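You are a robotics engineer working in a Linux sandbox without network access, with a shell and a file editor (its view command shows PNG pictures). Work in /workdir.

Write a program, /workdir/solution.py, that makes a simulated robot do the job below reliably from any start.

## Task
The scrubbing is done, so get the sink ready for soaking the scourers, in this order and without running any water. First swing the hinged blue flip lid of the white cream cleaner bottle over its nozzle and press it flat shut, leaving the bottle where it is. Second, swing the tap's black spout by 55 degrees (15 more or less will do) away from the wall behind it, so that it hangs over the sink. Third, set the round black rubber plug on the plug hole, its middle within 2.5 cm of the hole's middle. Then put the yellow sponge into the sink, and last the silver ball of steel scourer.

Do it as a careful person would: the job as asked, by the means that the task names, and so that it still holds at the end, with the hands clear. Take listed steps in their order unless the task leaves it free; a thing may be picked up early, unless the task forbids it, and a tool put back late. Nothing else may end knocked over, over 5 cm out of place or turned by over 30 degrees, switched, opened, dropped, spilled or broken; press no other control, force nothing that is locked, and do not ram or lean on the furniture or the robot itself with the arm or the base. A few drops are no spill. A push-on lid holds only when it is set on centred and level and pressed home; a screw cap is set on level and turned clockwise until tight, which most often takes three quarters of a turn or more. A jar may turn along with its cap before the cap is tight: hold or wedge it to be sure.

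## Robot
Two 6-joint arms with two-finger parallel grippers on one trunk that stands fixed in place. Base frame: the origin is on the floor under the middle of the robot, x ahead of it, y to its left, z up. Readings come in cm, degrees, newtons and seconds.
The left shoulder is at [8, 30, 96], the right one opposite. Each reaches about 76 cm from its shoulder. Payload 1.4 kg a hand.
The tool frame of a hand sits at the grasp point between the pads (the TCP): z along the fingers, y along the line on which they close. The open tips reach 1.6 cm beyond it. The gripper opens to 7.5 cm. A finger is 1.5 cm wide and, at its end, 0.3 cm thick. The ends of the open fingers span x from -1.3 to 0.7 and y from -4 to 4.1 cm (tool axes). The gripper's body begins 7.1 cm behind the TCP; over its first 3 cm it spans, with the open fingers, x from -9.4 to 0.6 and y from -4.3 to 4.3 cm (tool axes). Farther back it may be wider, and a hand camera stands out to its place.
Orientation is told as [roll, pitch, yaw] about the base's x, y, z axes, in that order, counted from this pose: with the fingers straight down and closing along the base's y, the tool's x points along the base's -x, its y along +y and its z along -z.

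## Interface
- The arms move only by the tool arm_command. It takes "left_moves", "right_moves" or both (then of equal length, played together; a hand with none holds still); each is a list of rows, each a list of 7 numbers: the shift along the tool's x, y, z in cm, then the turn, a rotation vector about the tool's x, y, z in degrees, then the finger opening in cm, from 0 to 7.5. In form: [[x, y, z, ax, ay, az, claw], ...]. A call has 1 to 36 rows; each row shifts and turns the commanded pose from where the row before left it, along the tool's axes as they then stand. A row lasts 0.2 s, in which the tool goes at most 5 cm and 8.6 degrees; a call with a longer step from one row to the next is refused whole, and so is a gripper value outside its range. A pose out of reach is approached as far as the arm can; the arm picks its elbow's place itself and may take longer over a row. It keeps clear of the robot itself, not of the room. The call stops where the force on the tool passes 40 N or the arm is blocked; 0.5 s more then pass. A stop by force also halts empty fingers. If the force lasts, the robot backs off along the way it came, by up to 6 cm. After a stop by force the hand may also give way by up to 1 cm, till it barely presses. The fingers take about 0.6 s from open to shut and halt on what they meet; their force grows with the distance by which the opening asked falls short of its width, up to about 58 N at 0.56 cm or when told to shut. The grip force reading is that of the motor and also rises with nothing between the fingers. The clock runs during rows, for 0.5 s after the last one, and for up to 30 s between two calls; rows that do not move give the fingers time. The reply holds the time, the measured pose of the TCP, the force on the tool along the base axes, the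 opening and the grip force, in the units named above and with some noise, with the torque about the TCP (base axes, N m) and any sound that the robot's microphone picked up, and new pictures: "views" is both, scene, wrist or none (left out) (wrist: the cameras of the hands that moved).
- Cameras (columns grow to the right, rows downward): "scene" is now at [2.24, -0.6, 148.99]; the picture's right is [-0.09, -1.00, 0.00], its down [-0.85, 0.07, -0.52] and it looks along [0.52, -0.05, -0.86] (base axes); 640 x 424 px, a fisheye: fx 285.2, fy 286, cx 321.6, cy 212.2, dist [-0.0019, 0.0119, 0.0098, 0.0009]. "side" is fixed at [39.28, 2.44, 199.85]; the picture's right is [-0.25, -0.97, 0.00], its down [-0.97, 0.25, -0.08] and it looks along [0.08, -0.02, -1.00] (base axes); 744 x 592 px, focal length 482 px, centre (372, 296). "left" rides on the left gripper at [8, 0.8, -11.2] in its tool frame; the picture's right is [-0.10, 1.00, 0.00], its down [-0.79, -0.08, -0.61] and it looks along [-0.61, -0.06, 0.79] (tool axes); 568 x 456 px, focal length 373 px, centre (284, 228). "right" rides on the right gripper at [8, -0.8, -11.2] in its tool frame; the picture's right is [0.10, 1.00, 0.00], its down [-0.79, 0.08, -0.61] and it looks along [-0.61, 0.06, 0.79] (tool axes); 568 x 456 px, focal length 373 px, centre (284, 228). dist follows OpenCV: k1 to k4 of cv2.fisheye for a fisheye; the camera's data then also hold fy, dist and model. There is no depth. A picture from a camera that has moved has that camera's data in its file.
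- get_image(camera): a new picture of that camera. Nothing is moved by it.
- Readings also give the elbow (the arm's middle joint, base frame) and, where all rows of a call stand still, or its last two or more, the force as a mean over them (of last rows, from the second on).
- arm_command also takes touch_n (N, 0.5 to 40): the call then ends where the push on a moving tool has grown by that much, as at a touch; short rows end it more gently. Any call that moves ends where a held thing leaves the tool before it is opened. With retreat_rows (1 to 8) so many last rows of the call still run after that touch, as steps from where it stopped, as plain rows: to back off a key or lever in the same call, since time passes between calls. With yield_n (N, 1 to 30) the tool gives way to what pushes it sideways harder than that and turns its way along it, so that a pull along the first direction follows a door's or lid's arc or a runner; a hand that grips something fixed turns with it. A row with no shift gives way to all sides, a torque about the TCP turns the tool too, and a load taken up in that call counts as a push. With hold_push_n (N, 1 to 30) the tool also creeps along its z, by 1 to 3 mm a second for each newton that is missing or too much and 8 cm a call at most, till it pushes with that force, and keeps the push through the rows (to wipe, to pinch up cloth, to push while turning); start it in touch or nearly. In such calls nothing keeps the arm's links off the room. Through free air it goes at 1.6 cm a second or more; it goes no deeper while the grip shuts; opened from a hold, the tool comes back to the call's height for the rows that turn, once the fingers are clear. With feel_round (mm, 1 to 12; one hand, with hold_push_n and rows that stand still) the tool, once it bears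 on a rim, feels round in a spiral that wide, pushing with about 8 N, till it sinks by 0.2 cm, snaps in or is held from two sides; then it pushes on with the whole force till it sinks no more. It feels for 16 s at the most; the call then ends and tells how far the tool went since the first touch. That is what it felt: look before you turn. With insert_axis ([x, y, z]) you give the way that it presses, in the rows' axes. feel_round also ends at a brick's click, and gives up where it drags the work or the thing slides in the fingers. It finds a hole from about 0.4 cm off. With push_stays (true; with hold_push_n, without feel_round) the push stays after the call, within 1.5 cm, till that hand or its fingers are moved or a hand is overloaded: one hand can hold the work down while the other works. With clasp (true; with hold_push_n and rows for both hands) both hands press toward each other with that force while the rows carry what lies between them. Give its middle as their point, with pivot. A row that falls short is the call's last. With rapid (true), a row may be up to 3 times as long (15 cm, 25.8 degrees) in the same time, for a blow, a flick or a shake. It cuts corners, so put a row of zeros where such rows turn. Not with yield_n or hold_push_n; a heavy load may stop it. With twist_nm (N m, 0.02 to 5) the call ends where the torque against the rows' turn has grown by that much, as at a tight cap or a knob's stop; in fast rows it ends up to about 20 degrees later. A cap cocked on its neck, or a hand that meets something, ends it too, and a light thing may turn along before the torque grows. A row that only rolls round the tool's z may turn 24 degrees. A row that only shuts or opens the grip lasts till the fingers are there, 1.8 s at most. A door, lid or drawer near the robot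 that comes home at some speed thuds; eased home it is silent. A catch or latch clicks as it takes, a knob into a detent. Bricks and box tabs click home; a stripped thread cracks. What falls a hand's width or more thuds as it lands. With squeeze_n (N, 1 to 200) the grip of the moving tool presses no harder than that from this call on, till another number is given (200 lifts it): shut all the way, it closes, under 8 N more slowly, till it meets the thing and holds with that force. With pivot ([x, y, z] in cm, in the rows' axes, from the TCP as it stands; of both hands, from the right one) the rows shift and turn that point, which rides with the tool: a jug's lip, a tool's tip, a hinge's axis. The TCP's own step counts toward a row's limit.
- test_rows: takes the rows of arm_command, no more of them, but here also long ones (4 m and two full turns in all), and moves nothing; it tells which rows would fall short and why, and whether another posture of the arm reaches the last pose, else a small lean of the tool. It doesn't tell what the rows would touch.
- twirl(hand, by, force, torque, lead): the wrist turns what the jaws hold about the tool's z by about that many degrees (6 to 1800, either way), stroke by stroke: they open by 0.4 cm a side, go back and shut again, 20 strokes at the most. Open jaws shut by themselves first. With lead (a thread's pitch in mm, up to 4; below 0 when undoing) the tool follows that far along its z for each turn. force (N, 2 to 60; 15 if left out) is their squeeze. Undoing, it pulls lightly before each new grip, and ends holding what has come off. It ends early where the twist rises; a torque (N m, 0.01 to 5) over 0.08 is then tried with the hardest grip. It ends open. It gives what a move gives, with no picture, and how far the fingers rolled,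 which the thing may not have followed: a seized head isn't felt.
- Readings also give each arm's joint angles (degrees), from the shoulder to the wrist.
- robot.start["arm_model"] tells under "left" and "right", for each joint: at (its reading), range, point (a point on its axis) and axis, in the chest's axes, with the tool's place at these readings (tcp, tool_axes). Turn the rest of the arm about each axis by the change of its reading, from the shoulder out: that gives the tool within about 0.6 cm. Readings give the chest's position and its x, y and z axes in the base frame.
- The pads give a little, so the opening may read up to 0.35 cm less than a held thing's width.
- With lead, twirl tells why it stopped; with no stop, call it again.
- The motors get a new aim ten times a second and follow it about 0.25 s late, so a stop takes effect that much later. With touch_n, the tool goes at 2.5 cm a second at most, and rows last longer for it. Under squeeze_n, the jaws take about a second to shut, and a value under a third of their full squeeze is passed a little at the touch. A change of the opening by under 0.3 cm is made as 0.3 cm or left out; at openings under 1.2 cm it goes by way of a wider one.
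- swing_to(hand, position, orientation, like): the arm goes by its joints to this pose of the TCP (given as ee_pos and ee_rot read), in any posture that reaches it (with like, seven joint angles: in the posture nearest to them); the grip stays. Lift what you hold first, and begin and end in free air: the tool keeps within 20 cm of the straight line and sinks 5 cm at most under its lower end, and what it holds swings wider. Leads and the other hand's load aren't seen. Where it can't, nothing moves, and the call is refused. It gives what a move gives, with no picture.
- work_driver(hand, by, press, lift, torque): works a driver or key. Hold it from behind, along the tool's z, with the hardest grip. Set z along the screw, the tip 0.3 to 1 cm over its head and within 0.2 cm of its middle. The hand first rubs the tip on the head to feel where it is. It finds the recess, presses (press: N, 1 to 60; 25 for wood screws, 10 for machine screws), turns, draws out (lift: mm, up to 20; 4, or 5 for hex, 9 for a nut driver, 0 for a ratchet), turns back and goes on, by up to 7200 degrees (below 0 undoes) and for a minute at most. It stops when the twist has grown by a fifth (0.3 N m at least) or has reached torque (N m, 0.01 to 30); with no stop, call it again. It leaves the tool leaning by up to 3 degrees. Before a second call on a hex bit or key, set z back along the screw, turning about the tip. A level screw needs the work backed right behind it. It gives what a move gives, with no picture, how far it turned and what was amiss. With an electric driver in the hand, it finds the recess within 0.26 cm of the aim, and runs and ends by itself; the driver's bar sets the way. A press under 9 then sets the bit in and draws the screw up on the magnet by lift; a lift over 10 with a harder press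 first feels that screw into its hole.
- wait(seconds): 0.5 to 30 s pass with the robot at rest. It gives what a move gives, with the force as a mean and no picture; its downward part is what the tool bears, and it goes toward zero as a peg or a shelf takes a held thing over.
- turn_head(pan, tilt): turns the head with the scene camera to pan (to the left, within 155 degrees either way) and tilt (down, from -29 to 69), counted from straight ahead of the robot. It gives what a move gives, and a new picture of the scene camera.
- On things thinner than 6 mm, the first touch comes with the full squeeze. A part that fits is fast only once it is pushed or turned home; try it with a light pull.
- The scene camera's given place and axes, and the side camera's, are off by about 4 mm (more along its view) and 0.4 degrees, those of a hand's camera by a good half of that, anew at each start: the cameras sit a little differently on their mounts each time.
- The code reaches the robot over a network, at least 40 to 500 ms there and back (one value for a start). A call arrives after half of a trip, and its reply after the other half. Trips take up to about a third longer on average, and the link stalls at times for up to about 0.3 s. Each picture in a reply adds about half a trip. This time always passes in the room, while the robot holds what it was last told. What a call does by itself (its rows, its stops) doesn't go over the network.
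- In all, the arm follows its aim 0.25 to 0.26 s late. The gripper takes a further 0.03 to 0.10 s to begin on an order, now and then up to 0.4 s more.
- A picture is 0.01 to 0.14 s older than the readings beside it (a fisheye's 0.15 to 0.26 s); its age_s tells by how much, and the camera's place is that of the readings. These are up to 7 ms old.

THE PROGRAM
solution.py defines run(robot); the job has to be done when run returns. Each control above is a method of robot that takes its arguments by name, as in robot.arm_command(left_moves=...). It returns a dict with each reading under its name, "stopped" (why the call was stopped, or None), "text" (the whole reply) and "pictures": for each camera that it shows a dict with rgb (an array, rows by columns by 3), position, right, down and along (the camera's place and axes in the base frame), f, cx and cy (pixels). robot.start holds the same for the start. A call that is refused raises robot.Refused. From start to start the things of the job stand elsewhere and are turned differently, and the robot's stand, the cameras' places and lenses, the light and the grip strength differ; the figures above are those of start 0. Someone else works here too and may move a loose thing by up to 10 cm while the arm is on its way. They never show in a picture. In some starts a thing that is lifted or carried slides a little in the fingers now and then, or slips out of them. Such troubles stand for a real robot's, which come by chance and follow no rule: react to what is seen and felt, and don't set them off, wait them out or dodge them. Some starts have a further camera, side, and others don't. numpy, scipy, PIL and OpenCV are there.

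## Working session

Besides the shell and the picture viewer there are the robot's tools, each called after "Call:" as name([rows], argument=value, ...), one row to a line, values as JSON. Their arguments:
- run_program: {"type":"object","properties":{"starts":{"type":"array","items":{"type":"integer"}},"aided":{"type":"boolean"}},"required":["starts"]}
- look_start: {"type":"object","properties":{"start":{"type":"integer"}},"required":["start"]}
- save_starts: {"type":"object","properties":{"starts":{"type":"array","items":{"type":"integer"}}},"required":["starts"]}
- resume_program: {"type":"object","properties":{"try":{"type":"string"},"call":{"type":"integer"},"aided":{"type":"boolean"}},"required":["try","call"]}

Start 0 reads:
t: 0.0
left_ee_pos: [49.65, 29.93, 88.35]
left_ee_rot: [0.5, 0.1, -0.6]
left_wrist_force: [0.0, 0.0, -0.6]
left_ft_torque: [0.01, 0.03, 0.0]
left_finger_gap: 7.5
left_grasp_force: 0.1
left_joint angles: [0.3, 52.2, 0.0, 51.1, 76.8, 90.5, -0.3]
left_elbow: [28.9, 29.92, 112.18]
right_ee_pos: [39.66, -29.95, 88.5]
right_ee_rot: [0.3, 0.0, 0.2]
right_wrist_force: [-0.5, 0.3, -0.8]
right_ft_torque: [-0.01, -0.02, 0.02]
right_finger_gap: 7.5
right_grasp_force: 0.1
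right_joint angles: [0.0, 26.7, 0.0, 93.3, 60.0, 89.7, -0.3]
right_elbow: [19.9, -30.01, 119.6]
chest position: [-0.01, -0.0, 96.0]
chest axes: [[1.0, 0.0, 0.0], [0.0, 1.0, 0.0], [0.0, 0.0, 1.0]]
head pan, tilt: [-5.0, 58.8]
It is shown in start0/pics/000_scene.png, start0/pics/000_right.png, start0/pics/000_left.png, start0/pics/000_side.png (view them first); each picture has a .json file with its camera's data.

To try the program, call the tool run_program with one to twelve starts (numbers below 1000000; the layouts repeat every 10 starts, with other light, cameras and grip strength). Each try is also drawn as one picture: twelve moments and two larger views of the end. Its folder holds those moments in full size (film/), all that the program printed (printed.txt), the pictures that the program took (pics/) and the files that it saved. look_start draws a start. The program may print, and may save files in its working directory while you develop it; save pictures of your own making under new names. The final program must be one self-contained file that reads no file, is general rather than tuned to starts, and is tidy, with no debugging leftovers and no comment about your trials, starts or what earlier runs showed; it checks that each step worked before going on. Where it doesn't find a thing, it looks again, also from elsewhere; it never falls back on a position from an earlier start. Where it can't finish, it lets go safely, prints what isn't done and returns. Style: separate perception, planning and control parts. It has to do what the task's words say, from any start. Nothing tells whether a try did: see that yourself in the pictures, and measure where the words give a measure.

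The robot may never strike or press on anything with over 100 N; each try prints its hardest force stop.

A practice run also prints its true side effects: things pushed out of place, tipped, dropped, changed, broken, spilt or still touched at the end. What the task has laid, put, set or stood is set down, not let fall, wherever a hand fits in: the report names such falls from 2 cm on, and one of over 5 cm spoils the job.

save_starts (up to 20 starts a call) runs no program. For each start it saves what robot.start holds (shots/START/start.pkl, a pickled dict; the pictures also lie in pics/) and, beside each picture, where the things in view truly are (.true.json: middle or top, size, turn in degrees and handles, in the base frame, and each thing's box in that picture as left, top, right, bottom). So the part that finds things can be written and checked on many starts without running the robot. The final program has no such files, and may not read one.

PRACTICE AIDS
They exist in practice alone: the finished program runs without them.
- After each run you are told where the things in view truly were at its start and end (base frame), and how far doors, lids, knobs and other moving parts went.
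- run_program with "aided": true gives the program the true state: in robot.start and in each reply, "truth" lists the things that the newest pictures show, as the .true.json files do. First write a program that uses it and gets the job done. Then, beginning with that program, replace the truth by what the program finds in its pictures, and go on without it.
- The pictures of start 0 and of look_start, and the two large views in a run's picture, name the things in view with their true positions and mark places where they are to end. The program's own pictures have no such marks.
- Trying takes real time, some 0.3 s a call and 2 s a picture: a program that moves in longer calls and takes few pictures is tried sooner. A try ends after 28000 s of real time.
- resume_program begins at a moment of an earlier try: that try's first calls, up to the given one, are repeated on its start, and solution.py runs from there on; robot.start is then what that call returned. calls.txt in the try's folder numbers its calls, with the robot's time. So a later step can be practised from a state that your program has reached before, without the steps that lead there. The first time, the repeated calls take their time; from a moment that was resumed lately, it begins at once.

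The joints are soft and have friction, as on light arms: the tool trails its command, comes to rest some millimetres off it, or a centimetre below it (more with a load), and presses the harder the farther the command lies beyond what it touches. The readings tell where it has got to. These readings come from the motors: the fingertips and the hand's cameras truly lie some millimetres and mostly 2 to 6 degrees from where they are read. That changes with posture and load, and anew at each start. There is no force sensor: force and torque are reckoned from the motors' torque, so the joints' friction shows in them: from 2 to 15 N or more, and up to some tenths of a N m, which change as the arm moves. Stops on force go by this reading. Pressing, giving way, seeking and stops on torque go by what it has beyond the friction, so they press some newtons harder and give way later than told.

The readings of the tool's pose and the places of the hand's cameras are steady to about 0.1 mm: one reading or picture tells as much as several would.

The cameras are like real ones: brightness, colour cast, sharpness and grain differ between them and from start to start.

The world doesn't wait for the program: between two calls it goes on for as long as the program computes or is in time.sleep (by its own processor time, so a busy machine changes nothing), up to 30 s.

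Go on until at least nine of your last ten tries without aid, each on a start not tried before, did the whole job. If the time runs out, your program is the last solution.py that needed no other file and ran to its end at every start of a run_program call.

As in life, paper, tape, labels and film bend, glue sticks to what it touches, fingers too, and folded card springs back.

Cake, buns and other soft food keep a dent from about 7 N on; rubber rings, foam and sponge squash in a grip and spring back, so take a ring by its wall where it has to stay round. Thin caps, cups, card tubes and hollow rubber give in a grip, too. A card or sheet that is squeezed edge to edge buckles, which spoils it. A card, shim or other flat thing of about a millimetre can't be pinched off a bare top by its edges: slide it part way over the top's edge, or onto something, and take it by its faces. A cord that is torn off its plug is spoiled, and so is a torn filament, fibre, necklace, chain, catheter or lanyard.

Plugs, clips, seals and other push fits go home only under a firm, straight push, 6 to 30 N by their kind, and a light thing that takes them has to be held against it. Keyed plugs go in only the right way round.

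```bash
cd /workdir; ls -laR . | head -50; cat start0/pics/*.json; python -c "import cv2, scipy, numpy; print(cv2.__version__, scipy.__version__, numpy.__version__)"; nproc; free -g; pip list 2>/dev/null
```

```text
.:
total 16
drwxr-xr-x  4 agent agent 4096 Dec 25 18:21 .
drwxr-xr-x 22 root  root  4096 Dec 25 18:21 ..
drwxr-xr-x  2 agent agent 4096 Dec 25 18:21 pics
drwxr-xr-x  3 agent agent 4096 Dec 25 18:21 start0

./pics:
total 8
drwxr-xr-x 2 agent agent 4096 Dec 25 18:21 .
drwxr-xr-x 4 agent agent 4096 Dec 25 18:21 ..

./start0:
total 12
drwxr-xr-x 3 agent agent 4096 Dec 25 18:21 .
drwxr-xr-x 4 agent agent 4096 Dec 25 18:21 ..
drwxr-xr-x 2 agent agent 4096 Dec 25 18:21 pics

./start0/pics:
total 1764
drwxr-xr-x 2 agent agent   4096 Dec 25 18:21 .
drwxr-xr-x 3 agent agent   4096 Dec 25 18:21 ..
-rw-r--r-- 1 agent agent    195 Jan  1  1970 000_left.json
-rw-r--r-- 1 agent agent 356862 Jan  1  1970 000_left.png
-rw-r--r-- 1 agent agent    195 Jan  1  1970 000_right.json
-rw-r--r-- 1 agent agent 296510 Jan  1  1970 000_right.png
-rw-r--r-- 1 agent agent    271 Jan  1  1970 000_scene.json
-rw-r--r-- 1 agent agent 410223 Jan  1  1970 000_scene.png
-rw-r--r-- 1 agent agent    196 Jan  1  1970 000_side.json
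-rw-r--r-- 1 agent agent 704712 Jan  1  1970 000_side.png
{"position": [41.61, 30.67, 99.44], "right": [0.1074, 0.9942, 0.0093], "down": [0.7873, -0.0908, 0.6098], "along": [0.6071, -0.0582, -0.7925], "f": 373.1, "cx": 284.0, "cy": 228.0, "age_s": 0.02}{"position": [31.7, -30.74, 99.68], "right": [-0.1011, 0.9948, 0.0073], "down": [0.7872, 0.0755, 0.6121], "along": [0.6084, 0.0677, -0.7908], "f": 373.1, "cx": 284.0, "cy": 228.0, "age_s": 0.031}{"position": [2.24, -0.6, 148.99], "right": [-0.0872, -0.9962, 0.0], "down": [-0.8522, 0.0746, -0.5178], "along": [0.5159, -0.0451, -0.8555], "f": 285.2, "cx": 321.6, "cy": 212.2, "fy": 286.0, "dist": [-0.0019, 0.0119, 0.0098, 0.0009], "model": "fisheye", "age_s": 0.208}{"position": [39.28, 2.44, 199.85], "right": [-0.2462, -0.9692, 0.0], "down": [-0.9662, 0.2454, -0.0797], "along": [0.0772, -0.0196, -0.9968], "f": 482.3, "cx": 372.0, "cy": 296.0, "age_s": 0.045}4.12.0 1.16.1 2.3.5
2
               total        used        free      shared  buff/cache   available
Mem:               3           0           3           0           0           3
Swap:              0           0           0
```

View /workdir/start0/pics/000_scene.png

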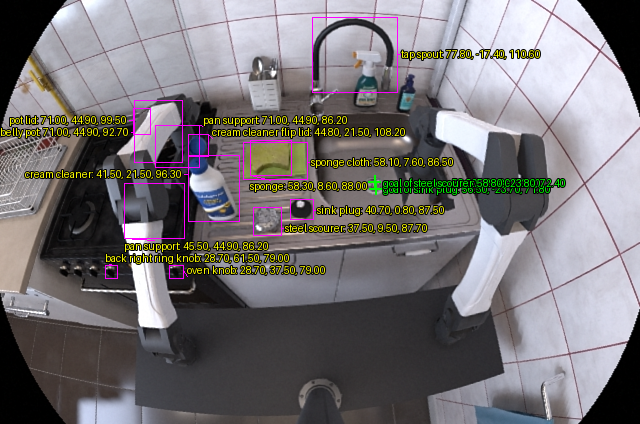

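View /workdir/start0/pics/000_side.png

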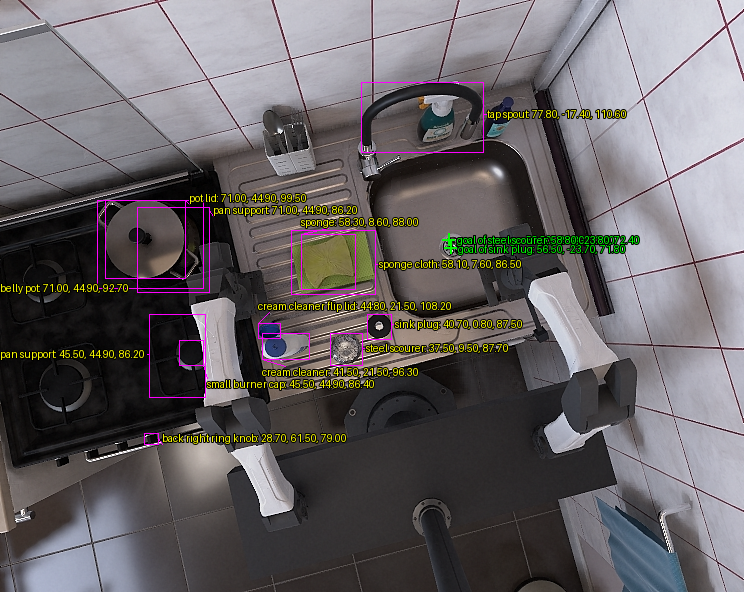

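View /workdir/start0/pics/000_left.png

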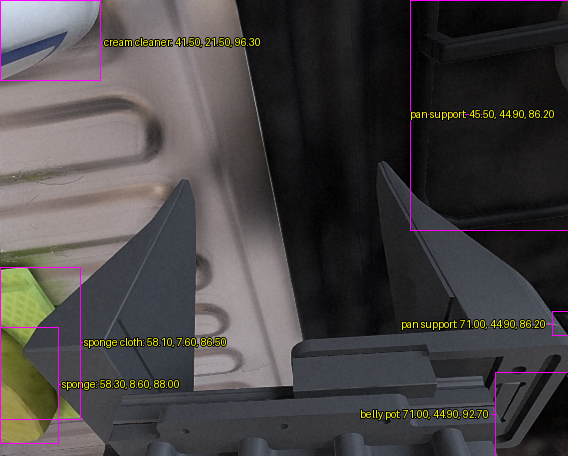

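View /workdir/start0/pics/000_right.png

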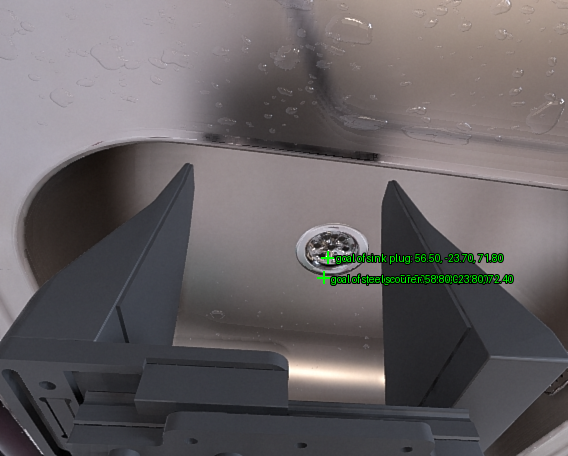

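Call:
save_starts(starts=[0,1,2,3,4,5,6,7,8,9,10,11,12,13,14,15,16,17,18,19])

```text
shots/0: start.pkl, pics/000_scene.true.json, pics/000_right.true.json, pics/000_left.true.json, pics/000_side.true.json
shots/1: start.pkl, pics/000_scene.true.json, pics/000_right.true.json, pics/000_left.true.json, pics/000_side.true.json
shots/2: start.pkl, pics/000_scene.true.json, pics/000_right.true.json, pics/000_left.true.json, pics/000_side.true.json
shots/3: start.pkl, pics/000_scene.true.json, pics/000_right.true.json, pics/000_left.true.json, pics/000_side.true.json
shots/4: start.pkl, pics/000_scene.true.json, pics/000_right.true.json, pics/000_left.true.json, pics/000_side.true.json
shots/5: start.pkl, pics/000_scene.true.json, pics/000_right.true.json, pics/000_left.true.json, pics/000_side.true.json
shots/6: start.pkl, pics/000_scene.true.json, pics/000_right.true.json, pics/000_left.true.json, pics/000_side.true.json
shots/7: start.pkl, pics/000_scene.true.json, pics/000_right.true.json, pics/000_left.true.json, pics/000_side.true.json
shots/8: start.pkl, pics/000_scene.true.json, pics/000_right.true.json, pics/000_left.true.json, pics/000_side.true.json
shots/9: start.pkl, pics/000_scene.true.json, pics/000_right.true.json, pics/000_left.true.json, pics/000_side.true.json
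start 10: the simulator could not run this start; take another
shots/11: start.pkl, pics/000_scene.true.json, pics/000_right.true.json, pics/000_left.true.json, pics/000_side.true.json
shots/12: start.pkl, pics/000_scene.true.json, pics/000_right.true.json, pics/000_left.true.json, pics/000_side.true.json
shots/13: start.pkl, pics/000_scene.true.json, pics/000_right.true.json, pics/000_left.true.json, pics/000_side.true.json
shots/14: start.pkl, pics/000_scene.true.json, pics/000_right.true.json, pics/000_left.true.json, pics/000_side.true.json
shots/15: start.pkl, pics/000_scene.true.json, pics/000_right.true.json, pics/000_left.true.json, pics/000_side.true.json
shots/16: start.pkl, pics/000_scene.true.json, pics/000_right.true.json, pics/000_left.true.json, pics/000_side.true.json
shots/17: start.pkl, pics/000_scene.true.json, pics/000_right.true.json, pics/000_left.true.json, pics/000_side.true.json
shots/18: start.pkl, pics/000_scene.true.json, pics/000_right.true.json, pics/000_left.true.json, pics/000_side.true.json
shots/19: start.pkl, pics/000_scene.true.json, pics/000_right.true.json, pics/000_left.true.json, pics/000_side.true.json
```

```bash
cd /workdir; ls shots/0 shots/0/pics; cat shots/0/pics/000_scene.true.json; echo; python -c "
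import pickle
d=pickle.load(open('shots/0/start.pkl','rb'))
for k,v in d.items():
    if k!='pictures': print(k, v)
for k,v in d['pictures'].items(): print(k,{a:b for a,b in v.items() if a!='rgb'})
"
```

```text
shots/0:
pics
start.pkl

shots/0/pics:
000_left.json
000_left.png
000_left.true.json
000_right.json
000_right.png
000_right.true.json
000_scene.json
000_scene.png
000_scene.true.json
000_side.json
000_side.png
000_side.true.json
{"time_s": 0.0, "things": [{"name": "cream cleaner flip lid", "centre": [44.8, 21.5, 108.2], "handles": [[45.6, 21.5, 110.3]], "moves": "turns", "axis": [0.0, 1.0, 0.0], "pivot": [43.5, 21.5, 106.6], "now": 120.0, "shut_open": [0.0, 150.0], "box": [188, 134, 208, 156]}, {"name": "tap spout", "centre": [77.8, -17.4, 110.6], "handles": [[76.3, -27.7, 102.0]], "moves": "turns", "axis": [0.0, 0.0, 1.0], "pivot": [79.3, -6.2, 97.0], "now": 55.0, "shut_open": [-100.0, 60.0], "box": [312, 17, 397, 92]}, {"name": "sink plug", "centre": [40.7, 0.8, 87.5], "size": [5.8, 5.8, 3.1], "yaw": -100.0, "tilt": 0, "foot_top_z": [86.0, 89.1], "handles": [[40.7, 0.8, 88.7]], "box": [290, 199, 313, 219]}, {"name": "plug hole", "top": [56.5, -23.7, 71.8], "size": [2.4, 2.4], "yaw": -90.0}, {"name": "sponge", "centre": [58.3, 8.6, 88.0], "corners": [[62.9, 3.6, 87.7], [62.6, 13.6, 87.7], [52.9, 12.9, 88.1], [53.3, 3.8, 87.4]], "top_z": 89.3, "box": [250, 140, 291, 175]}, {"name": "sink", "top": [58.8, -23.8, 72.4], "size": [26.0, 26.0], "yaw": -90.0}, {"name": "steel scourer", "centre": [37.5, 9.5, 87.7], "corners": [[41.1, 9.5, 87.7], [37.5, 13.1, 87.7], [34.0, 9.5, 87.8], [37.5, 5.9, 87.7]], "top_z": 89.4, "box": [253, 207, 281, 235]}, {"name": "cream cleaner", "centre": [41.5, 21.5, 96.3], "size": [8.0, 4.6, 20.5], "yaw": -90.0, "tilt": 0, "foot_top_z": [86.0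, 106.5], "box": [188, 155, 239, 221]}, {"name": "small burner cap", "centre": [45.5, 44.9, 86.4], "size": [5.8, 5.8, 0.5], "yaw": -90.0, "tilt": 0, "foot_top_z": [86.2, 86.7]}, {"name": "pan support", "centre": [45.5, 44.9, 86.2], "size": [19.1, 18.3, 2.8], "yaw": -90.0, "tilt": 0, "foot_top_z": [84.8, 87.6], "box": [124, 183, 184, 238]}, {"name": "sponge cloth", "centre": [58.1, 7.6, 86.5], "corners": [[63.9, 16.3, 86.5], [52.5, 16.7, 86.2], [51.9, -1.2, 86.2], [63.3, -1.6, 86.6]], "top_z": 87.7, "own_corners": [[52.5, 16.7, 86.2], [51.9, -1.2, 86.2], [52.7, -1.0, 86.6], [53.3, 16.8, 86.6]], "lies_open": 0.53, "box": [243, 142, 307, 179]}, {"name": "oven knob", "centre": [28.7, 37.5, 79.0], "handles": [[27.8, 37.5, 79.0]], "moves": "turns", "axis": [1.0, 0.0, 0.0], "pivot": [29.0, 37.5, 79.0], "now": 0.0, "shut_open": [0.0, 240.0], "box": [169, 265, 183, 278]}, {"name": "pan support", "centre": [71.0, 44.9, 86.2], "size": [19.1, 18.3, 2.8], "yaw": -90.0, "tilt": 0, "foot_top_z": [84.8, 87.6], "box": [155, 125, 199, 167]}, {"name": "belly pot", "centre": [71.0, 44.9, 92.7], "size": [25.1, 19.6, 10.2], "yaw": -138.0, "tilt": 0, "foot_top_z": [87.6, 97.8], "handles": [[79.8, 52.8, 96.6], [62.2, 37.0, 96.6]], "box": [134, 100, 182, 162]}, {"name": "pot lid", "centre": [71.0, 44.9, 99.5], "size": [16.9, 16.9, 4.7], "yaw": -90.0, "tilt": 0, "foot_top_z": [97.2, 101.9], "handles": [[71.0, 44.9, 101.4]], "box": [133, 108, 150, 134]}, {"name": "back right ring knob", "centre": [28.7, 61.5, 79.0], "handles": [[27.8, 61.5, 79.0]], "moves": "turns", "axis": [-1.0, 0.0, 0.0], "pivot": [29.0, 61.5, 79.0], "now": 0.0, "shut_open": [0.0, 160.0], "box": [105, 265, 117, 278]}]}
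stopped None
text t: 0.0
left_ee_pos: [49.65, 29.93, 88.35]
left_ee_rot: [0.5, 0.1, -0.6]
left_wrist_force: [0.0, 0.0, -0.6]
left_ft_torque: [0.01, 0.03, 0.0]
left_finger_gap: 7.5
left_grasp_force: 0.1
left_joint angles: [0.3, 52.2, 0.0, 51.1, 76.8, 90.5, -0.3]
left_elbow: [28.9, 29.92, 112.18]
right_ee_pos: [39.66, -29.95, 88.5]
right_ee_rot: [0.3, 0.0, 0.2]
right_wrist_force: [-0.5, 0.3, -0.8]
right_ft_torque: [-0.01, -0.02, 0.02]
right_finger_gap: 7.5
right_grasp_force: 0.1
right_joint angles: [0.0, 26.7, 0.0, 93.3, 60.0, 89.7, -0.3]
right_elbow: [19.9, -30.01, 119.6]
chest position: [-0.01, -0.0, 96.0]
chest axes: [[1.0, 0.0, 0.0], [0.0, 1.0, 0.0], [0.0, 0.0, 1.0]]
head pan, tilt: [-5.0, 58.8]
t 0.0
left_ee_pos [49.65, 29.93, 88.35]
left_ee_rot [0.5, 0.1, -0.6]
left_wrist_force [0.0, 0.0, -0.6]
left_ft_torque [0.01, 0.03, 0.0]
left_finger_gap 7.5
left_grasp_force 0.1
left_joint angles [0.3, 52.2, 0.0, 51.1, 76.8, 90.5, -0.3]
left_elbow [28.9, 29.92, 112.18]
right_ee_pos [39.66, -29.95, 88.5]
right_ee_rot [0.3, 0.0, 0.2]
right_wrist_force [-0.5, 0.3, -0.8]
right_ft_torque [-0.01, -0.02, 0.02]
right_finger_gap 7.5
right_grasp_force 0.1
right_joint angles [0.0, 26.7, 0.0, 93.3, 60.0, 89.7, -0.3]
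right_elbow [19.9, -30.01, 119.6]
chest position [-0.01, -0.0, 96.0]
chest axes [[1.0, 0.0, 0.0], [0.0, 1.0, 0.0], [0.0, 0.0, 1.0]]
head pan, tilt [-5.0, 58.8]
arm_model {'left': {'at': [0.28, 52.24, 0.0, 51.07, 76.79, 90.46, -0.27], 'range': [[-148.0, 173.0], [-88.0, 118.0], [0.0, 0.0], [2.0, 175.0], [-88.0, 88.0], [2.0, 178.0], [-118.0, 118.0]], 'point': [[6.0, 30.0, -4.09], [8.0, 29.99, 0.0], [8.0, 29.99, 0.0], [28.87, 29.88, 16.17], [54.09, 29.76, 16.37], [58.03, 29.74, 8.96], [54.08, 29.79, 5.44]], 'axis': [[0.0, 0.0, -1.0], [0.005, 1.0, 0.0], [0.0, 0.0, 0.0], [0.005, 1.0, 0.0], [0.005, 1.0, 0.0], [1.0, -0.005, -0.0017], [0.0016, -0.008, 1.0]], 'slides': [False, False, False, False, False, False, False], 'tcp': [49.65, 29.94, -7.65], 'tool_axes': [[-1.0, 0.0096, 0.0017], [0.0096, 0.9999, 0.008], [-0.0016, 0.008, -1.0]]}, 'right': {'at': [-0.04, 26.74, 0.0, 93.27, 60.02, 89.66, -0.27], 'range': [[-148.0, 173.0], [-88.0, 118.0], [0.0, 0.0], [2.0, 175.0], [-88.0, 88.0], [2.0, 178.0], [-118.0, 118.0]], 'point': [[6.0, -30.0, -4.09], [8.0, -30.0, 0.0], [8.0, -30.0, 0.0], [19.88, -30.01, 23.58], [44.1, -30.02, 16.52], [48.04, -30.03, 9.12], [44.09, -30.01, 5.59]], 'axis': [[0.0, 0.0, 1.0], [0.0007, 1.0, 0.0], [0.0, 0.0, 0.0], [0.0007, 1.0, 0.0], [0.0007, 1.0, 0.0], [-1.0, 0.0007, 0.0004], [-0.0004, 0.0059, -1.0]], 'slides': [False, False, False, False, False, False, False], 'tcp': [39.69, -29.95, -7.51], 'tool_axes': [[-1.0, -0.004, 0.0004], [-0.004, 1.0, 0.0059], [-0.0004, 0.0059, -1.0]]}}
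scene {'position': array([  2.24,  -0.6 , 148.99]), 'right': array([-0.0872, -0.9962,  0.    ]), 'down': array([-0.8522,  0.0746, -0.5178]), 'along': array([ 0.5159, -0.0451, -0.8555]), 'f': 285.2, 'cx': 321.6, 'cy': 212.2, 'fy': 286.0, 'dist': array([-0.0019,  0.0119,  0.0098,  0.0009]), 'model': 'fisheye', 'age_s': 0.208}
right {'position': array([ 31.7 , -30.74,  99.68]), 'right': array([-0.1011,  0.9948,  0.0073]), 'down': array([0.7872, 0.0755, 0.6121]), 'along': array([ 0.6084,  0.0677, -0.7908]), 'f': 373.1, 'cx': 284.0, 'cy': 228.0, 'age_s': 0.031}
left {'position': array([41.61, 30.67, 99.44]), 'right': array([0.1074, 0.9942, 0.0093]), 'down': array([ 0.7873, -0.0908,  0.6098]), 'along': array([ 0.6071, -0.0582, -0.7925]), 'f': 373.1, 'cx': 284.0, 'cy': 228.0, 'age_s': 0.02}
side {'position': array([ 39.28,   2.44, 199.85]), 'right': array([-0.2462, -0.9692,  0.    ]), 'down': array([-0.9662,  0.2454, -0.0797]), 'along': array([ 0.0772, -0.0196, -0.9968]), 'f': 482.3, 'cx': 372.0, 'cy': 296.0, 'age_s': 0.045}
```

```bash
cd /workdir; mkdir -p tmp; cat > tmp/summ.py <<'E'
import pickle,json,glob,os,sys
import numpy as np, cv2
ids=sorted(int(x) for x in os.listdir('shots'))
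for s in ids:
    if not os.path.exists(f'shots/{s}/start.pkl'): continue
    d=pickle.load(open(f'shots/{s}/start.pkl','rb'))
    T={}
    for f in glob.glob(f'shots/{s}/pics/*.true.json'):
        for t in json.load(open(f))['things']: T.setdefault(t['name'],t)
    print('==',s,list(d['pictures']),d['left_ee_pos'],d['right_ee_pos'],d['chest position'],d['head pan, tilt'], d['pictures']['scene']['f'], d['pictures']['scene']['rgb'].shape, d['pictures']['left']['f'],d['pictures']['left']['rgb'].shape)
    for n in ['cream cleaner','cream cleaner flip lid','tap spout','sink plug','plug hole','sink','sponge','steel scourer']:
        if n in T:
            t=T[n]; print('  ',n,{k:v for k,v in t.items() if k not in('name','box','moves','shut_open','tilt','handles' if n=='sink plug' else '')})
E
python tmp/summ.py | head -100
```

```text
== 0 ['scene', 'right', 'left', 'side'] [49.65, 29.93, 88.35] [39.66, -29.95, 88.5] [-0.01, -0.0, 96.0] [-5.0, 58.8] 285.2 (424, 640, 3) 373.1 (456, 568, 3)
   cream cleaner {'centre': [41.5, 21.5, 96.3], 'size': [8.0, 4.6, 20.5], 'yaw': -90.0, 'foot_top_z': [86.0, 106.5]}
   cream cleaner flip lid {'centre': [44.8, 21.5, 108.2], 'handles': [[45.6, 21.5, 110.3]], 'axis': [0.0, 1.0, 0.0], 'pivot': [43.5, 21.5, 106.6], 'now': 120.0}
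   tap spout {'centre': [77.8, -17.4, 110.6], 'handles': [[76.3, -27.7, 102.0]], 'axis': [0.0, 0.0, 1.0], 'pivot': [79.3, -6.2, 97.0], 'now': 55.0}
   sink plug {'centre': [40.7, 0.8, 87.5], 'size': [5.8, 5.8, 3.1], 'yaw': -100.0, 'foot_top_z': [86.0, 89.1]}
   plug hole {'top': [56.5, -23.7, 71.8], 'size': [2.4, 2.4], 'yaw': -90.0}
   sink {'top': [58.8, -23.8, 72.4], 'size': [26.0, 26.0], 'yaw': -90.0}
   sponge {'centre': [58.3, 8.6, 88.0], 'corners': [[62.9, 3.6, 87.7], [62.6, 13.6, 87.7], [52.9, 12.9, 88.1], [53.3, 3.8, 87.4]], 'top_z': 89.3}
   steel scourer {'centre': [37.5, 9.5, 87.7], 'corners': [[41.1, 9.5, 87.7], [37.5, 13.1, 87.7], [34.0, 9.5, 87.8], [37.5, 5.9, 87.7]], 'top_z': 89.4}
== 1 ['scene', 'right', 'left', 'side'] [37.91, 40.74, 88.53] [39.68, -29.76, 88.49] [-0.0, -0.02, 95.99] [3.3, 46.9] 285.2 (424, 640, 3) 373.1 (456, 568, 3)
   cream cleaner {'centre': [41.5, 26.5, 96.3], 'size': [8.0, 4.6, 20.5], 'yaw': -90.0, 'foot_top_z': [86.0, 106.5]}
   cream cleaner flip lid {'centre': [44.8, 26.5, 108.2], 'handles': [[45.6, 26.5, 110.3]], 'axis': [0.0, 1.0, 0.0], 'pivot': [43.5, 26.5, 106.6], 'now': 120.0}
   tap spout {'centre': [77.8, -12.4, 110.6], 'handles': [[76.3, -22.7, 102.0]], 'axis': [0.0, 0.0, 1.0], 'pivot': [79.3, -1.2, 97.0], 'now': 55.0}
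   sink plug {'centre': [46.9, 17.3, 87.5], 'size': [5.8, 5.8, 3.1], 'yaw': -20.0, 'foot_top_z': [86.0, 89.1]}
   plug hole {'top': [56.5, -18.7, 71.8], 'size': [2.4, 2.4], 'yaw': -90.0}
   sink {'top': [58.8, -18.8, 72.4], 'size': [26.0, 26.0], 'yaw': -90.0}
   sponge {'centre': [58.3, 13.6, 88.0], 'corners': [[62.9, 8.6, 87.7], [62.6, 18.6, 87.7], [52.9, 17.9, 88.1], [53.3, 8.8, 87.4]], 'top_z': 89.3}
   steel scourer {'centre': [37.5, 14.5, 87.7], 'corners': [[41.1, 14.5, 87.7], [37.5, 18.1, 87.7], [34.0, 14.5, 87.8], [37.5, 10.9, 87.7]], 'top_z': 89.4}
== 2 ['scene', 'right', 'left', 'side'] [30.58, 30.1, 88.5] [39.63, -30.28, 88.43] [-0.01, 0.02, 96.01] [-19.7, 57.0] 285.2 (424, 640, 3) 373.1 (456, 568, 3)
   cream cleaner {'centre': [46.5, 21.5, 96.3], 'size': [8.0, 4.6, 20.5], 'yaw': -90.0, 'foot_top_z': [86.0, 106.5]}
   cream cleaner flip lid {'centre': [49.8, 21.5, 108.2], 'handles': [[50.6, 21.5, 110.3]], 'axis': [0.0, 1.0, 0.0], 'pivot': [48.5, 21.5, 106.6], 'now': 120.0}
   tap spout {'centre': [82.8, -17.4, 110.6], 'handles': [[81.3, -27.7, 102.0]], 'axis': [0.0, 0.0, 1.0], 'pivot': [84.3, -6.2, 97.0], 'now': 55.0}
   sink plug {'centre': [44.0, 1.4, 87.5], 'size': [5.8, 5.8, 3.1], 'yaw': -80.0, 'foot_top_z': [86.0, 89.1]}
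   plug hole {'top': [61.5, -23.7, 71.8], 'size': [2.4, 2.4], 'yaw': -90.0}
   sink {'top': [63.8, -23.8, 72.4], 'size': [26.0, 26.0], 'yaw': -90.0}
   sponge {'centre': [63.3, 8.6, 88.0], 'corners': [[67.9, 3.6, 87.7], [67.6, 13.6, 87.7], [57.9, 12.9, 88.1], [58.3, 3.8, 87.4]], 'top_z': 89.3}
   steel scourer {'centre': [42.5, 9.5, 87.7], 'corners': [[46.1, 9.5, 87.7], [42.5, 13.1, 87.7], [39.0, 9.5, 87.8], [42.5, 5.9, 87.7]], 'top_z': 89.4}
== 3 ['scene', 'right', 'left', 'side'] [39.65, 29.96, 88.55] [39.79, -30.31, 88.46] [0.01, -0.0, 96.01] [-8.2, 61.3] 285.2 (424, 640, 3) 373.1 (456, 568, 3)
   cream cleaner {'centre': [46.5, 16.5, 96.3], 'size': [8.0, 4.6, 20.5], 'yaw': -90.0, 'foot_top_z': [86.0, 106.5]}
   cream cleaner flip lid {'centre': [49.8, 16.5, 108.2], 'handles': [[50.6, 16.5, 110.3]], 'axis': [0.0, 1.0, 0.0], 'pivot': [48.5, 16.5, 106.6], 'now': 120.0}
   tap spout {'centre': [82.8, -22.4, 110.6], 'handles': [[81.3, -32.7, 102.0]], 'axis': [0.0, 0.0, 1.0], 'pivot': [84.3, -11.2, 97.0], 'now': 55.0}
   sink plug {'centre': [47.3, -2.0, 87.5], 'size': [5.8, 5.8, 3.1], 'yaw': 106.0, 'foot_top_z': [86.0, 89.1]}
   plug hole {'top': [61.5, -28.8, 71.8], 'size': [2.4, 2.4], 'yaw': -90.0}
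   sink {'top': [63.8, -28.8, 72.4], 'size': [26.0, 26.0], 'yaw': -90.0}
   sponge {'centre': [63.3, 3.6, 88.0], 'corners': [[67.9, -1.4, 87.7], [67.6, 8.6, 87.7], [57.9, 7.9, 88.1], [58.3, -1.2, 87.4]], 'top_z': 89.3}
   steel scourer {'centre': [42.5, 4.5, 87.7], 'corners': [[46.1, 4.5, 87.7], [42.5, 8.1, 87.7], [39.0, 4.5, 87.8], [42.5, 0.9, 87.7]], 'top_z': 89.4}
== 4 ['scene', 'right', 'left', 'side'] [49.76, 30.08, 88.64] [39.74, -30.27, 88.47] [0.0, 0.01, 95.98] [13.9, 43.4] 285.2 (424, 640, 3) 373.1 (456, 568, 3)
   cream cleaner {'centre': [41.5, 21.5, 96.3], 'size': [8.0, 4.6, 20.5], 'yaw': -90.0, 'foot_top_z': [86.0, 106.5]}
   cream cleaner flip lid {'centre': [44.8, 21.5, 108.2], 'handles': [[45.6, 21.5, 110.3]], 'axis': [0.0, 1.0, 0.0], 'pivot': [43.5, 21.5, 106.6], 'now': 120.0}
   tap spout {'centre': [77.8, -17.4, 110.6], 'handles': [[76.3, -27.7, 102.0]], 'axis': [0.0, 0.0, 1.0], 'pivot': [79.3, -6.2, 97.0], 'now': 55.0}
   sink plug {'centre': [48.1, 9.7, 87.5], 'size': [5.8, 5.8, 3.1], 'yaw': 92.0, 'foot_top_z': [86.0, 89.1]}
   plug hole {'top': [56.5, -23.7, 71.8], 'size': [2.4, 2.4], 'yaw': -90.0}
   sink {'top': [58.8, -23.8, 72.4], 'size': [26.0, 26.0], 'yaw': -90.0}
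   sponge {'centre': [58.3, 8.6, 88.0], 'corners': [[62.9, 3.6, 87.7], [62.6, 13.6, 87.7], [52.9, 12.9, 88.1], [53.3, 3.8, 87.4]], 'top_z': 89.3}
   steel scourer {'centre': [37.5, 9.5, 87.7], 'corners': [[41.1, 9.5, 87.7], [37.5, 13.1, 87.7], [34.0, 9.5, 87.8], [37.5, 5.9, 87.7]], 'top_z': 89.4}
== 5 ['scene', 'right', 'left', 'side'] [39.79, 30.28, 88.64] [39.77, -30.15, 88.51] [-0.01, -0.01, 96.0] [-13.4, 35.3] 285.2 (424, 640, 3) 373.1 (456, 568, 3)
   cream cleaner {'centre': [46.5, 16.5, 96.3], 'size': [8.0, 4.6, 20.5], 'yaw': -90.0, 'foot_top_z': [86.0, 106.5]}
   cream cleaner flip lid {'centre': [49.8, 16.5, 108.2], 'handles': [[50.6, 16.5, 110.3]], 'axis': [0.0, 1.0, 0.0], 'pivot': [48.5, 16.5, 106.6], 'now': 120.0}
   tap spout {'centre': [82.8, -22.4, 110.6], 'handles': [[81.3, -32.7, 102.0]], 'axis': [0.0, 0.0, 1.0], 'pivot': [84.3, -11.2, 97.0], 'now': 55.0}
   sink plug {'centre': [52.0, 0.7, 87.5], 'size': [5.8, 5.8, 3.1], 'yaw': -143.0, 'foot_top_z': [86.0, 89.1]}
   plug hole {'top': [61.5, -28.8, 71.8], 'size': [2.4, 2.4], 'yaw': -90.0}
   sink {'top': [63.8, -28.8, 72.4], 'size': [26.0, 26.0], 'yaw': -90.0}
   sponge {'centre': [63.3, 3.6, 88.0], 'corners': [[67.9, -1.4, 87.7], [67.6, 8.6, 87.7], [57.9, 7.9, 88.1], [58.3, -1.2, 87.4]], 'top_z': 89.3}
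   steel scourer {'centre': [42.5, 4.5, 87.7], 'corners': [[46.1, 4.5, 87.7], [42.5, 8.1, 87.7], [39.0, 4.5, 87.8], [42.5, 0.9, 87.7]], 'top_z': 89.4}
== 6 ['scene', 'right', 'left', 'side'] [37.82, 40.9, 88.64] [39.8, -30.03, 88.51] [0.01, 0.0, 96.0] [9.3, 49.3] 285.2 (424, 640, 3) 373.1 (456, 568, 3)
   cream cleaner {'centre': [41.5, 26.5, 96.3], 'size': [8.0, 4.6, 20.5], 'yaw': -90.0, 'foot_top_z': [86.0, 106.5]}
   cream cleaner flip lid {'centre': [44.8, 26.5, 108.2], 'handles': [[45.6, 26.5, 110.3]], 'axis': [0.0, 1.0, 0.0], 'pivot': [43.5, 26.5, 106.6], 'now': 120.0}
   tap spout {'centre': [77.8, -12.4, 110.6], 'handles': [[76.3, -22.7, 102.0]], 'axis': [0.0, 0.0, 1.0], 'pivot': [79.3, -1.2, 97.0], 'now': 55.0}
   sink plug {'centre': [47.2, 17.8, 87.5], 'size': [5.8, 5.8, 3.1], 'yaw': -99.0, 'foot_top_z': [86.0, 89.1]}
   plug hole {'top': [56.5, -18.7, 71.8], 'size': [2.4, 2.4], 'yaw': -90.0}
   sink {'top': [58.8, -18.8, 72.4], 'size': [26.0, 26.0], 'yaw': -90.0}
   sponge {'centre': [58.3, 13.6, 88.0], 'corners': [[62.9, 8.6, 87.7], [62.6, 18.6, 87.7], [52.9, 17.9, 88.1], [53.3, 8.8, 87.4]], 'top_z': 89.3}
   steel scourer {'centre': [37.5, 14.5, 87.7], 'corners': [[41.1, 14.5, 87.7], [37.5, 18.1, 87.7], [34.0, 14.5, 87.8], [37.5, 10.9, 87.7]], 'top_z': 89.4}
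== 7 ['scene', 'right', 'left', 'side'] [49.82, 30.11, 88.86] [39.77, -30.03, 88.44] [-0.01, -0.01, 96.01] [11.6, 52.7] 285.2 (424, 640, 3) 373.1 (456, 568, 3)
   cream cleaner {'centre': [41.5, 21.5, 96.3], 'size': [8.0, 4.6, 20.5], 'yaw': -90.0, 'foot_top_z': [86.0, 106.5]}
   cream cleaner flip lid {'centre': [44.8, 21.5, 108.2], 'handles': [[45.6, 21.5, 110.3]], 'axis': [0.0, 1.0, 0.0], 'pivot': [43.5, 21.5, 106.6], 'now': 120.0}
   tap spout {'centre': [77.8, -17.4, 110.6], 'handles': [[76.3, -27.7, 102.0]], 'axis': [0.0, 0.0, 1.0], 'pivot': [79.3, -6.2, 97.0], 'now': 55.0}
   sink plug {'centre': [39.7, 1.8, 87.5], 'size': [5.8, 5.8, 3.1], 'yaw': 8.0, 'foot_top_z': [86.0, 89.1]}
   plug hole {'top': [56.5, -23.7, 71.8], 'size': [2.4, 2.4], 'yaw': -90.0}
   sink {'top': [58.8, -23.8, 72.4], 'size': [26.0, 26.0], 'yaw': -90.0}
   sponge {'centre': [58.3, 8.6, 88.0], 'corners': [[62.9, 3.6, 87.7], [62.6, 13.6, 87.7], [52.9, 12.9, 88.1], [53.3, 3.8, 87.4]], 'top_z': 89.3}
   steel scourer {'centre': [37.5, 9.5, 87.7], 'corners': [[41.1, 9.5, 87.7], [37.5, 13.1, 87.7], [34.0, 9.5, 87.8], [37.5, 5.9, 87.7]], 'top_z': 89.4}
== 8 ['scene', 'right', 'left', 'side'] [39.82, 29.7, 88.65] [39.43, -30.02, 88.53] [0.0, 0.01, 96.01] [5.1, 36.5] 285.2 (424, 640, 3) 373.1 (456, 568, 3)
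   cream cleaner {'centre': [46.5, 16.5, 96.3], 'size': [8.0, 4.6, 20.5], 'yaw': -90.0, 'foot_top_z': [86.0, 106.5]}
   cream cleaner flip lid {'centre': [49.8, 16.5, 108.2], 'handles': [[50.6, 16.5, 110.3]], 'axis': [0.0, 1.0, 0.0], 'pivot': [48.5, 16.5, 106.6], 'now': 120.0}
   tap spout {'centre': [82.8, -22.4, 110.6], 'handles': [[81.3, -32.7, 102.0]], 'axis': [0.0, 0.0, 1.0], 'pivot': [84.3, -11.2, 97.0], 'now': 55.0}
   sink plug {'centre': [50.9, 0.4, 87.5], 'size': [5.8, 5.8, 3.1], 'yaw': -23.0, 'foot_top_z': [86.0, 89.1]}
   plug hole {'top': [61.5, -28.8, 71.8], 'size': [2.4, 2.4], 'yaw': -90.0}
   sink {'top': [63.8, -28.8, 72.4], 'size': [26.0, 26.0], 'yaw': -90.0}
   sponge {'centre': [63.3, 3.6, 88.0], 'corners': [[67.9, -1.4, 87.7], [67.6, 8.6, 87.7], [57.9, 7.9, 88.1], [58.3, -1.2, 87.4]], 'top_z': 89.3}
   steel scourer {'centre': [42.5, 4.5, 87.7], 'corners': [[46.1, 4.5, 87.7], [42.5, 8.1, 87.7], [39.0, 4.5, 87.8], [42.5, 0.9, 87.7]], 'top_z': 89.4}
== 9 ['scene', 'right', 'left', 'side'] [37.49, 40.68, 88.84] [39.49, -30.1, 88.56] [0.0, -0.0, 96.02] [17.2, 28.4] 285.2 (424, 640, 3) 373.1 (456, 568, 3)
   cream cleaner {'centre': [46.5, 26.5, 96.3], 'size': [8.0, 4.6, 20.5], 'yaw': -90.0, 'foot_top_z': [86.0, 106.5]}
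   cream cleaner flip lid {'centre': [49.8, 26.5, 108.2], 'handles': [[50.6, 26.5, 110.3]], 'axis': [0.0, 1.0, 0.0], 'pivot': [48.5, 26.5, 106.6], 'now': 120.0}
   tap spout {'centre': [82.8, -12.4, 110.6], 'handles': [[81.3, -22.7, 102.0]], 'axis': [0.0, 0.0, 1.0], 'pivot': [84.3, -1.2, 97.0], 'now': 55.0}
   sink plug {'centre': [48.6, 9.3, 87.5], 'size': [5.8, 5.8, 3.1], 'yaw': -105.0, 'foot_top_z': [86.0, 89.1]}
   plug hole {'top': [61.5, -18.7, 71.8], 'size': [2.4, 2.4], 'yaw': -90.0}
   sink {'top': [63.8, -18.8, 72.4], 'size': [26.0, 26.0], 'yaw': -90.0}
   sponge {'centre': [63.3, 13.6, 88.0], 'corners': [[67.9, 8.6, 87.7], [67.6, 18.6, 87.7], [57.9, 17.9, 88.1], [58.3, 8.8, 87.4]], 'top_z': 89.3}
   steel scourer {'centre': [42.5, 14.5, 87.7], 'corners': [[46.1, 14.5, 87.7], [42.5, 18.1, 87.7], [39.0, 14.5, 87.8], [42.5, 10.9, 87.7]], 'top_z': 89.4}
== 11 ['scene', 'right', 'left', 'side'] [37.96, 40.82, 88.73] [39.7, -29.71, 88.51] [0.01, 0.01, 96.0] [10.3, 28.2] 285.2 (424, 640, 3) 373.1 (456, 568, 3)
   cream cleaner {'centre': [41.5, 26.5, 96.3], 'size': [8.0, 4.6, 20.5], 'yaw': -90.0, 'foot_top_z': [86.0, 106.5]}
   cream cleaner flip lid {'centre': [44.8, 26.5, 108.2], 'handles': [[45.6, 26.5, 110.3]], 'axis': [0.0, 1.0, 0.0], 'pivot': [43.5, 26.5, 106.6], 'now': 120.0}
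   tap spout {'centre': [77.8, -12.4, 110.6], 'handles': [[76.3, -22.7, 102.0]], 'axis': [0.0, 0.0, 1.0], 'pivot': [79.3, -1.2, 97.0], 'now': 55.0}
   sink plug {'centre': [46.9, 17.3, 87.5], 'size': [5.8, 5.8, 3.1], 'yaw': -20.0, 'foot_top_z': [86.0, 89.1]}
   plug hole {'top': [56.5, -18.7, 71.8], 'size': [2.4, 2.4], 'yaw': -90.0}
   sink {'top': [58.8, -18.8, 72.4], 'size': [26.0, 26.0], 'yaw': -90.0}
   sponge {'centre': [58.3, 13.6, 88.0], 'corners': [[62.9, 8.6, 87.7], [62.6, 18.6, 87.7], [52.9, 17.9, 88.1], [53.3, 8.8, 87.4]], 'top_z': 89.3}
   steel scourer {'centre': [37.5, 14.5, 87.7], 'corners': [[41.1, 14.5, 87.7], [37.5, 18.1, 87.7], [34.0, 14.5, 87.8], [37.5, 10.9, 87.7]], 'top_z': 89.4}
== 12 ['scene', 'right', 'left', 'side'] [30.6, 30.15, 88.61] [39.72, -30.08, 88.56] [0.02, -0.01, 96.0] [-1.7, 57.9] 285.2 (424, 640, 3) 373.1 (456, 568, 3)
```

```bash
cd /workdir; python -c "
import cv2,numpy as np
ims=[cv2.resize(cv2.imread(f'shots/{s}/pics/000_scene.png'),(640,424)) for s in [1,2,3,4,5,6,7,8,9]]
cv2.imwrite('tmp/m.png',np.vstack([np.hstack(ims[i*3:i*3+3]) for i in range(3)]))
"
```

```text
(no output)
```

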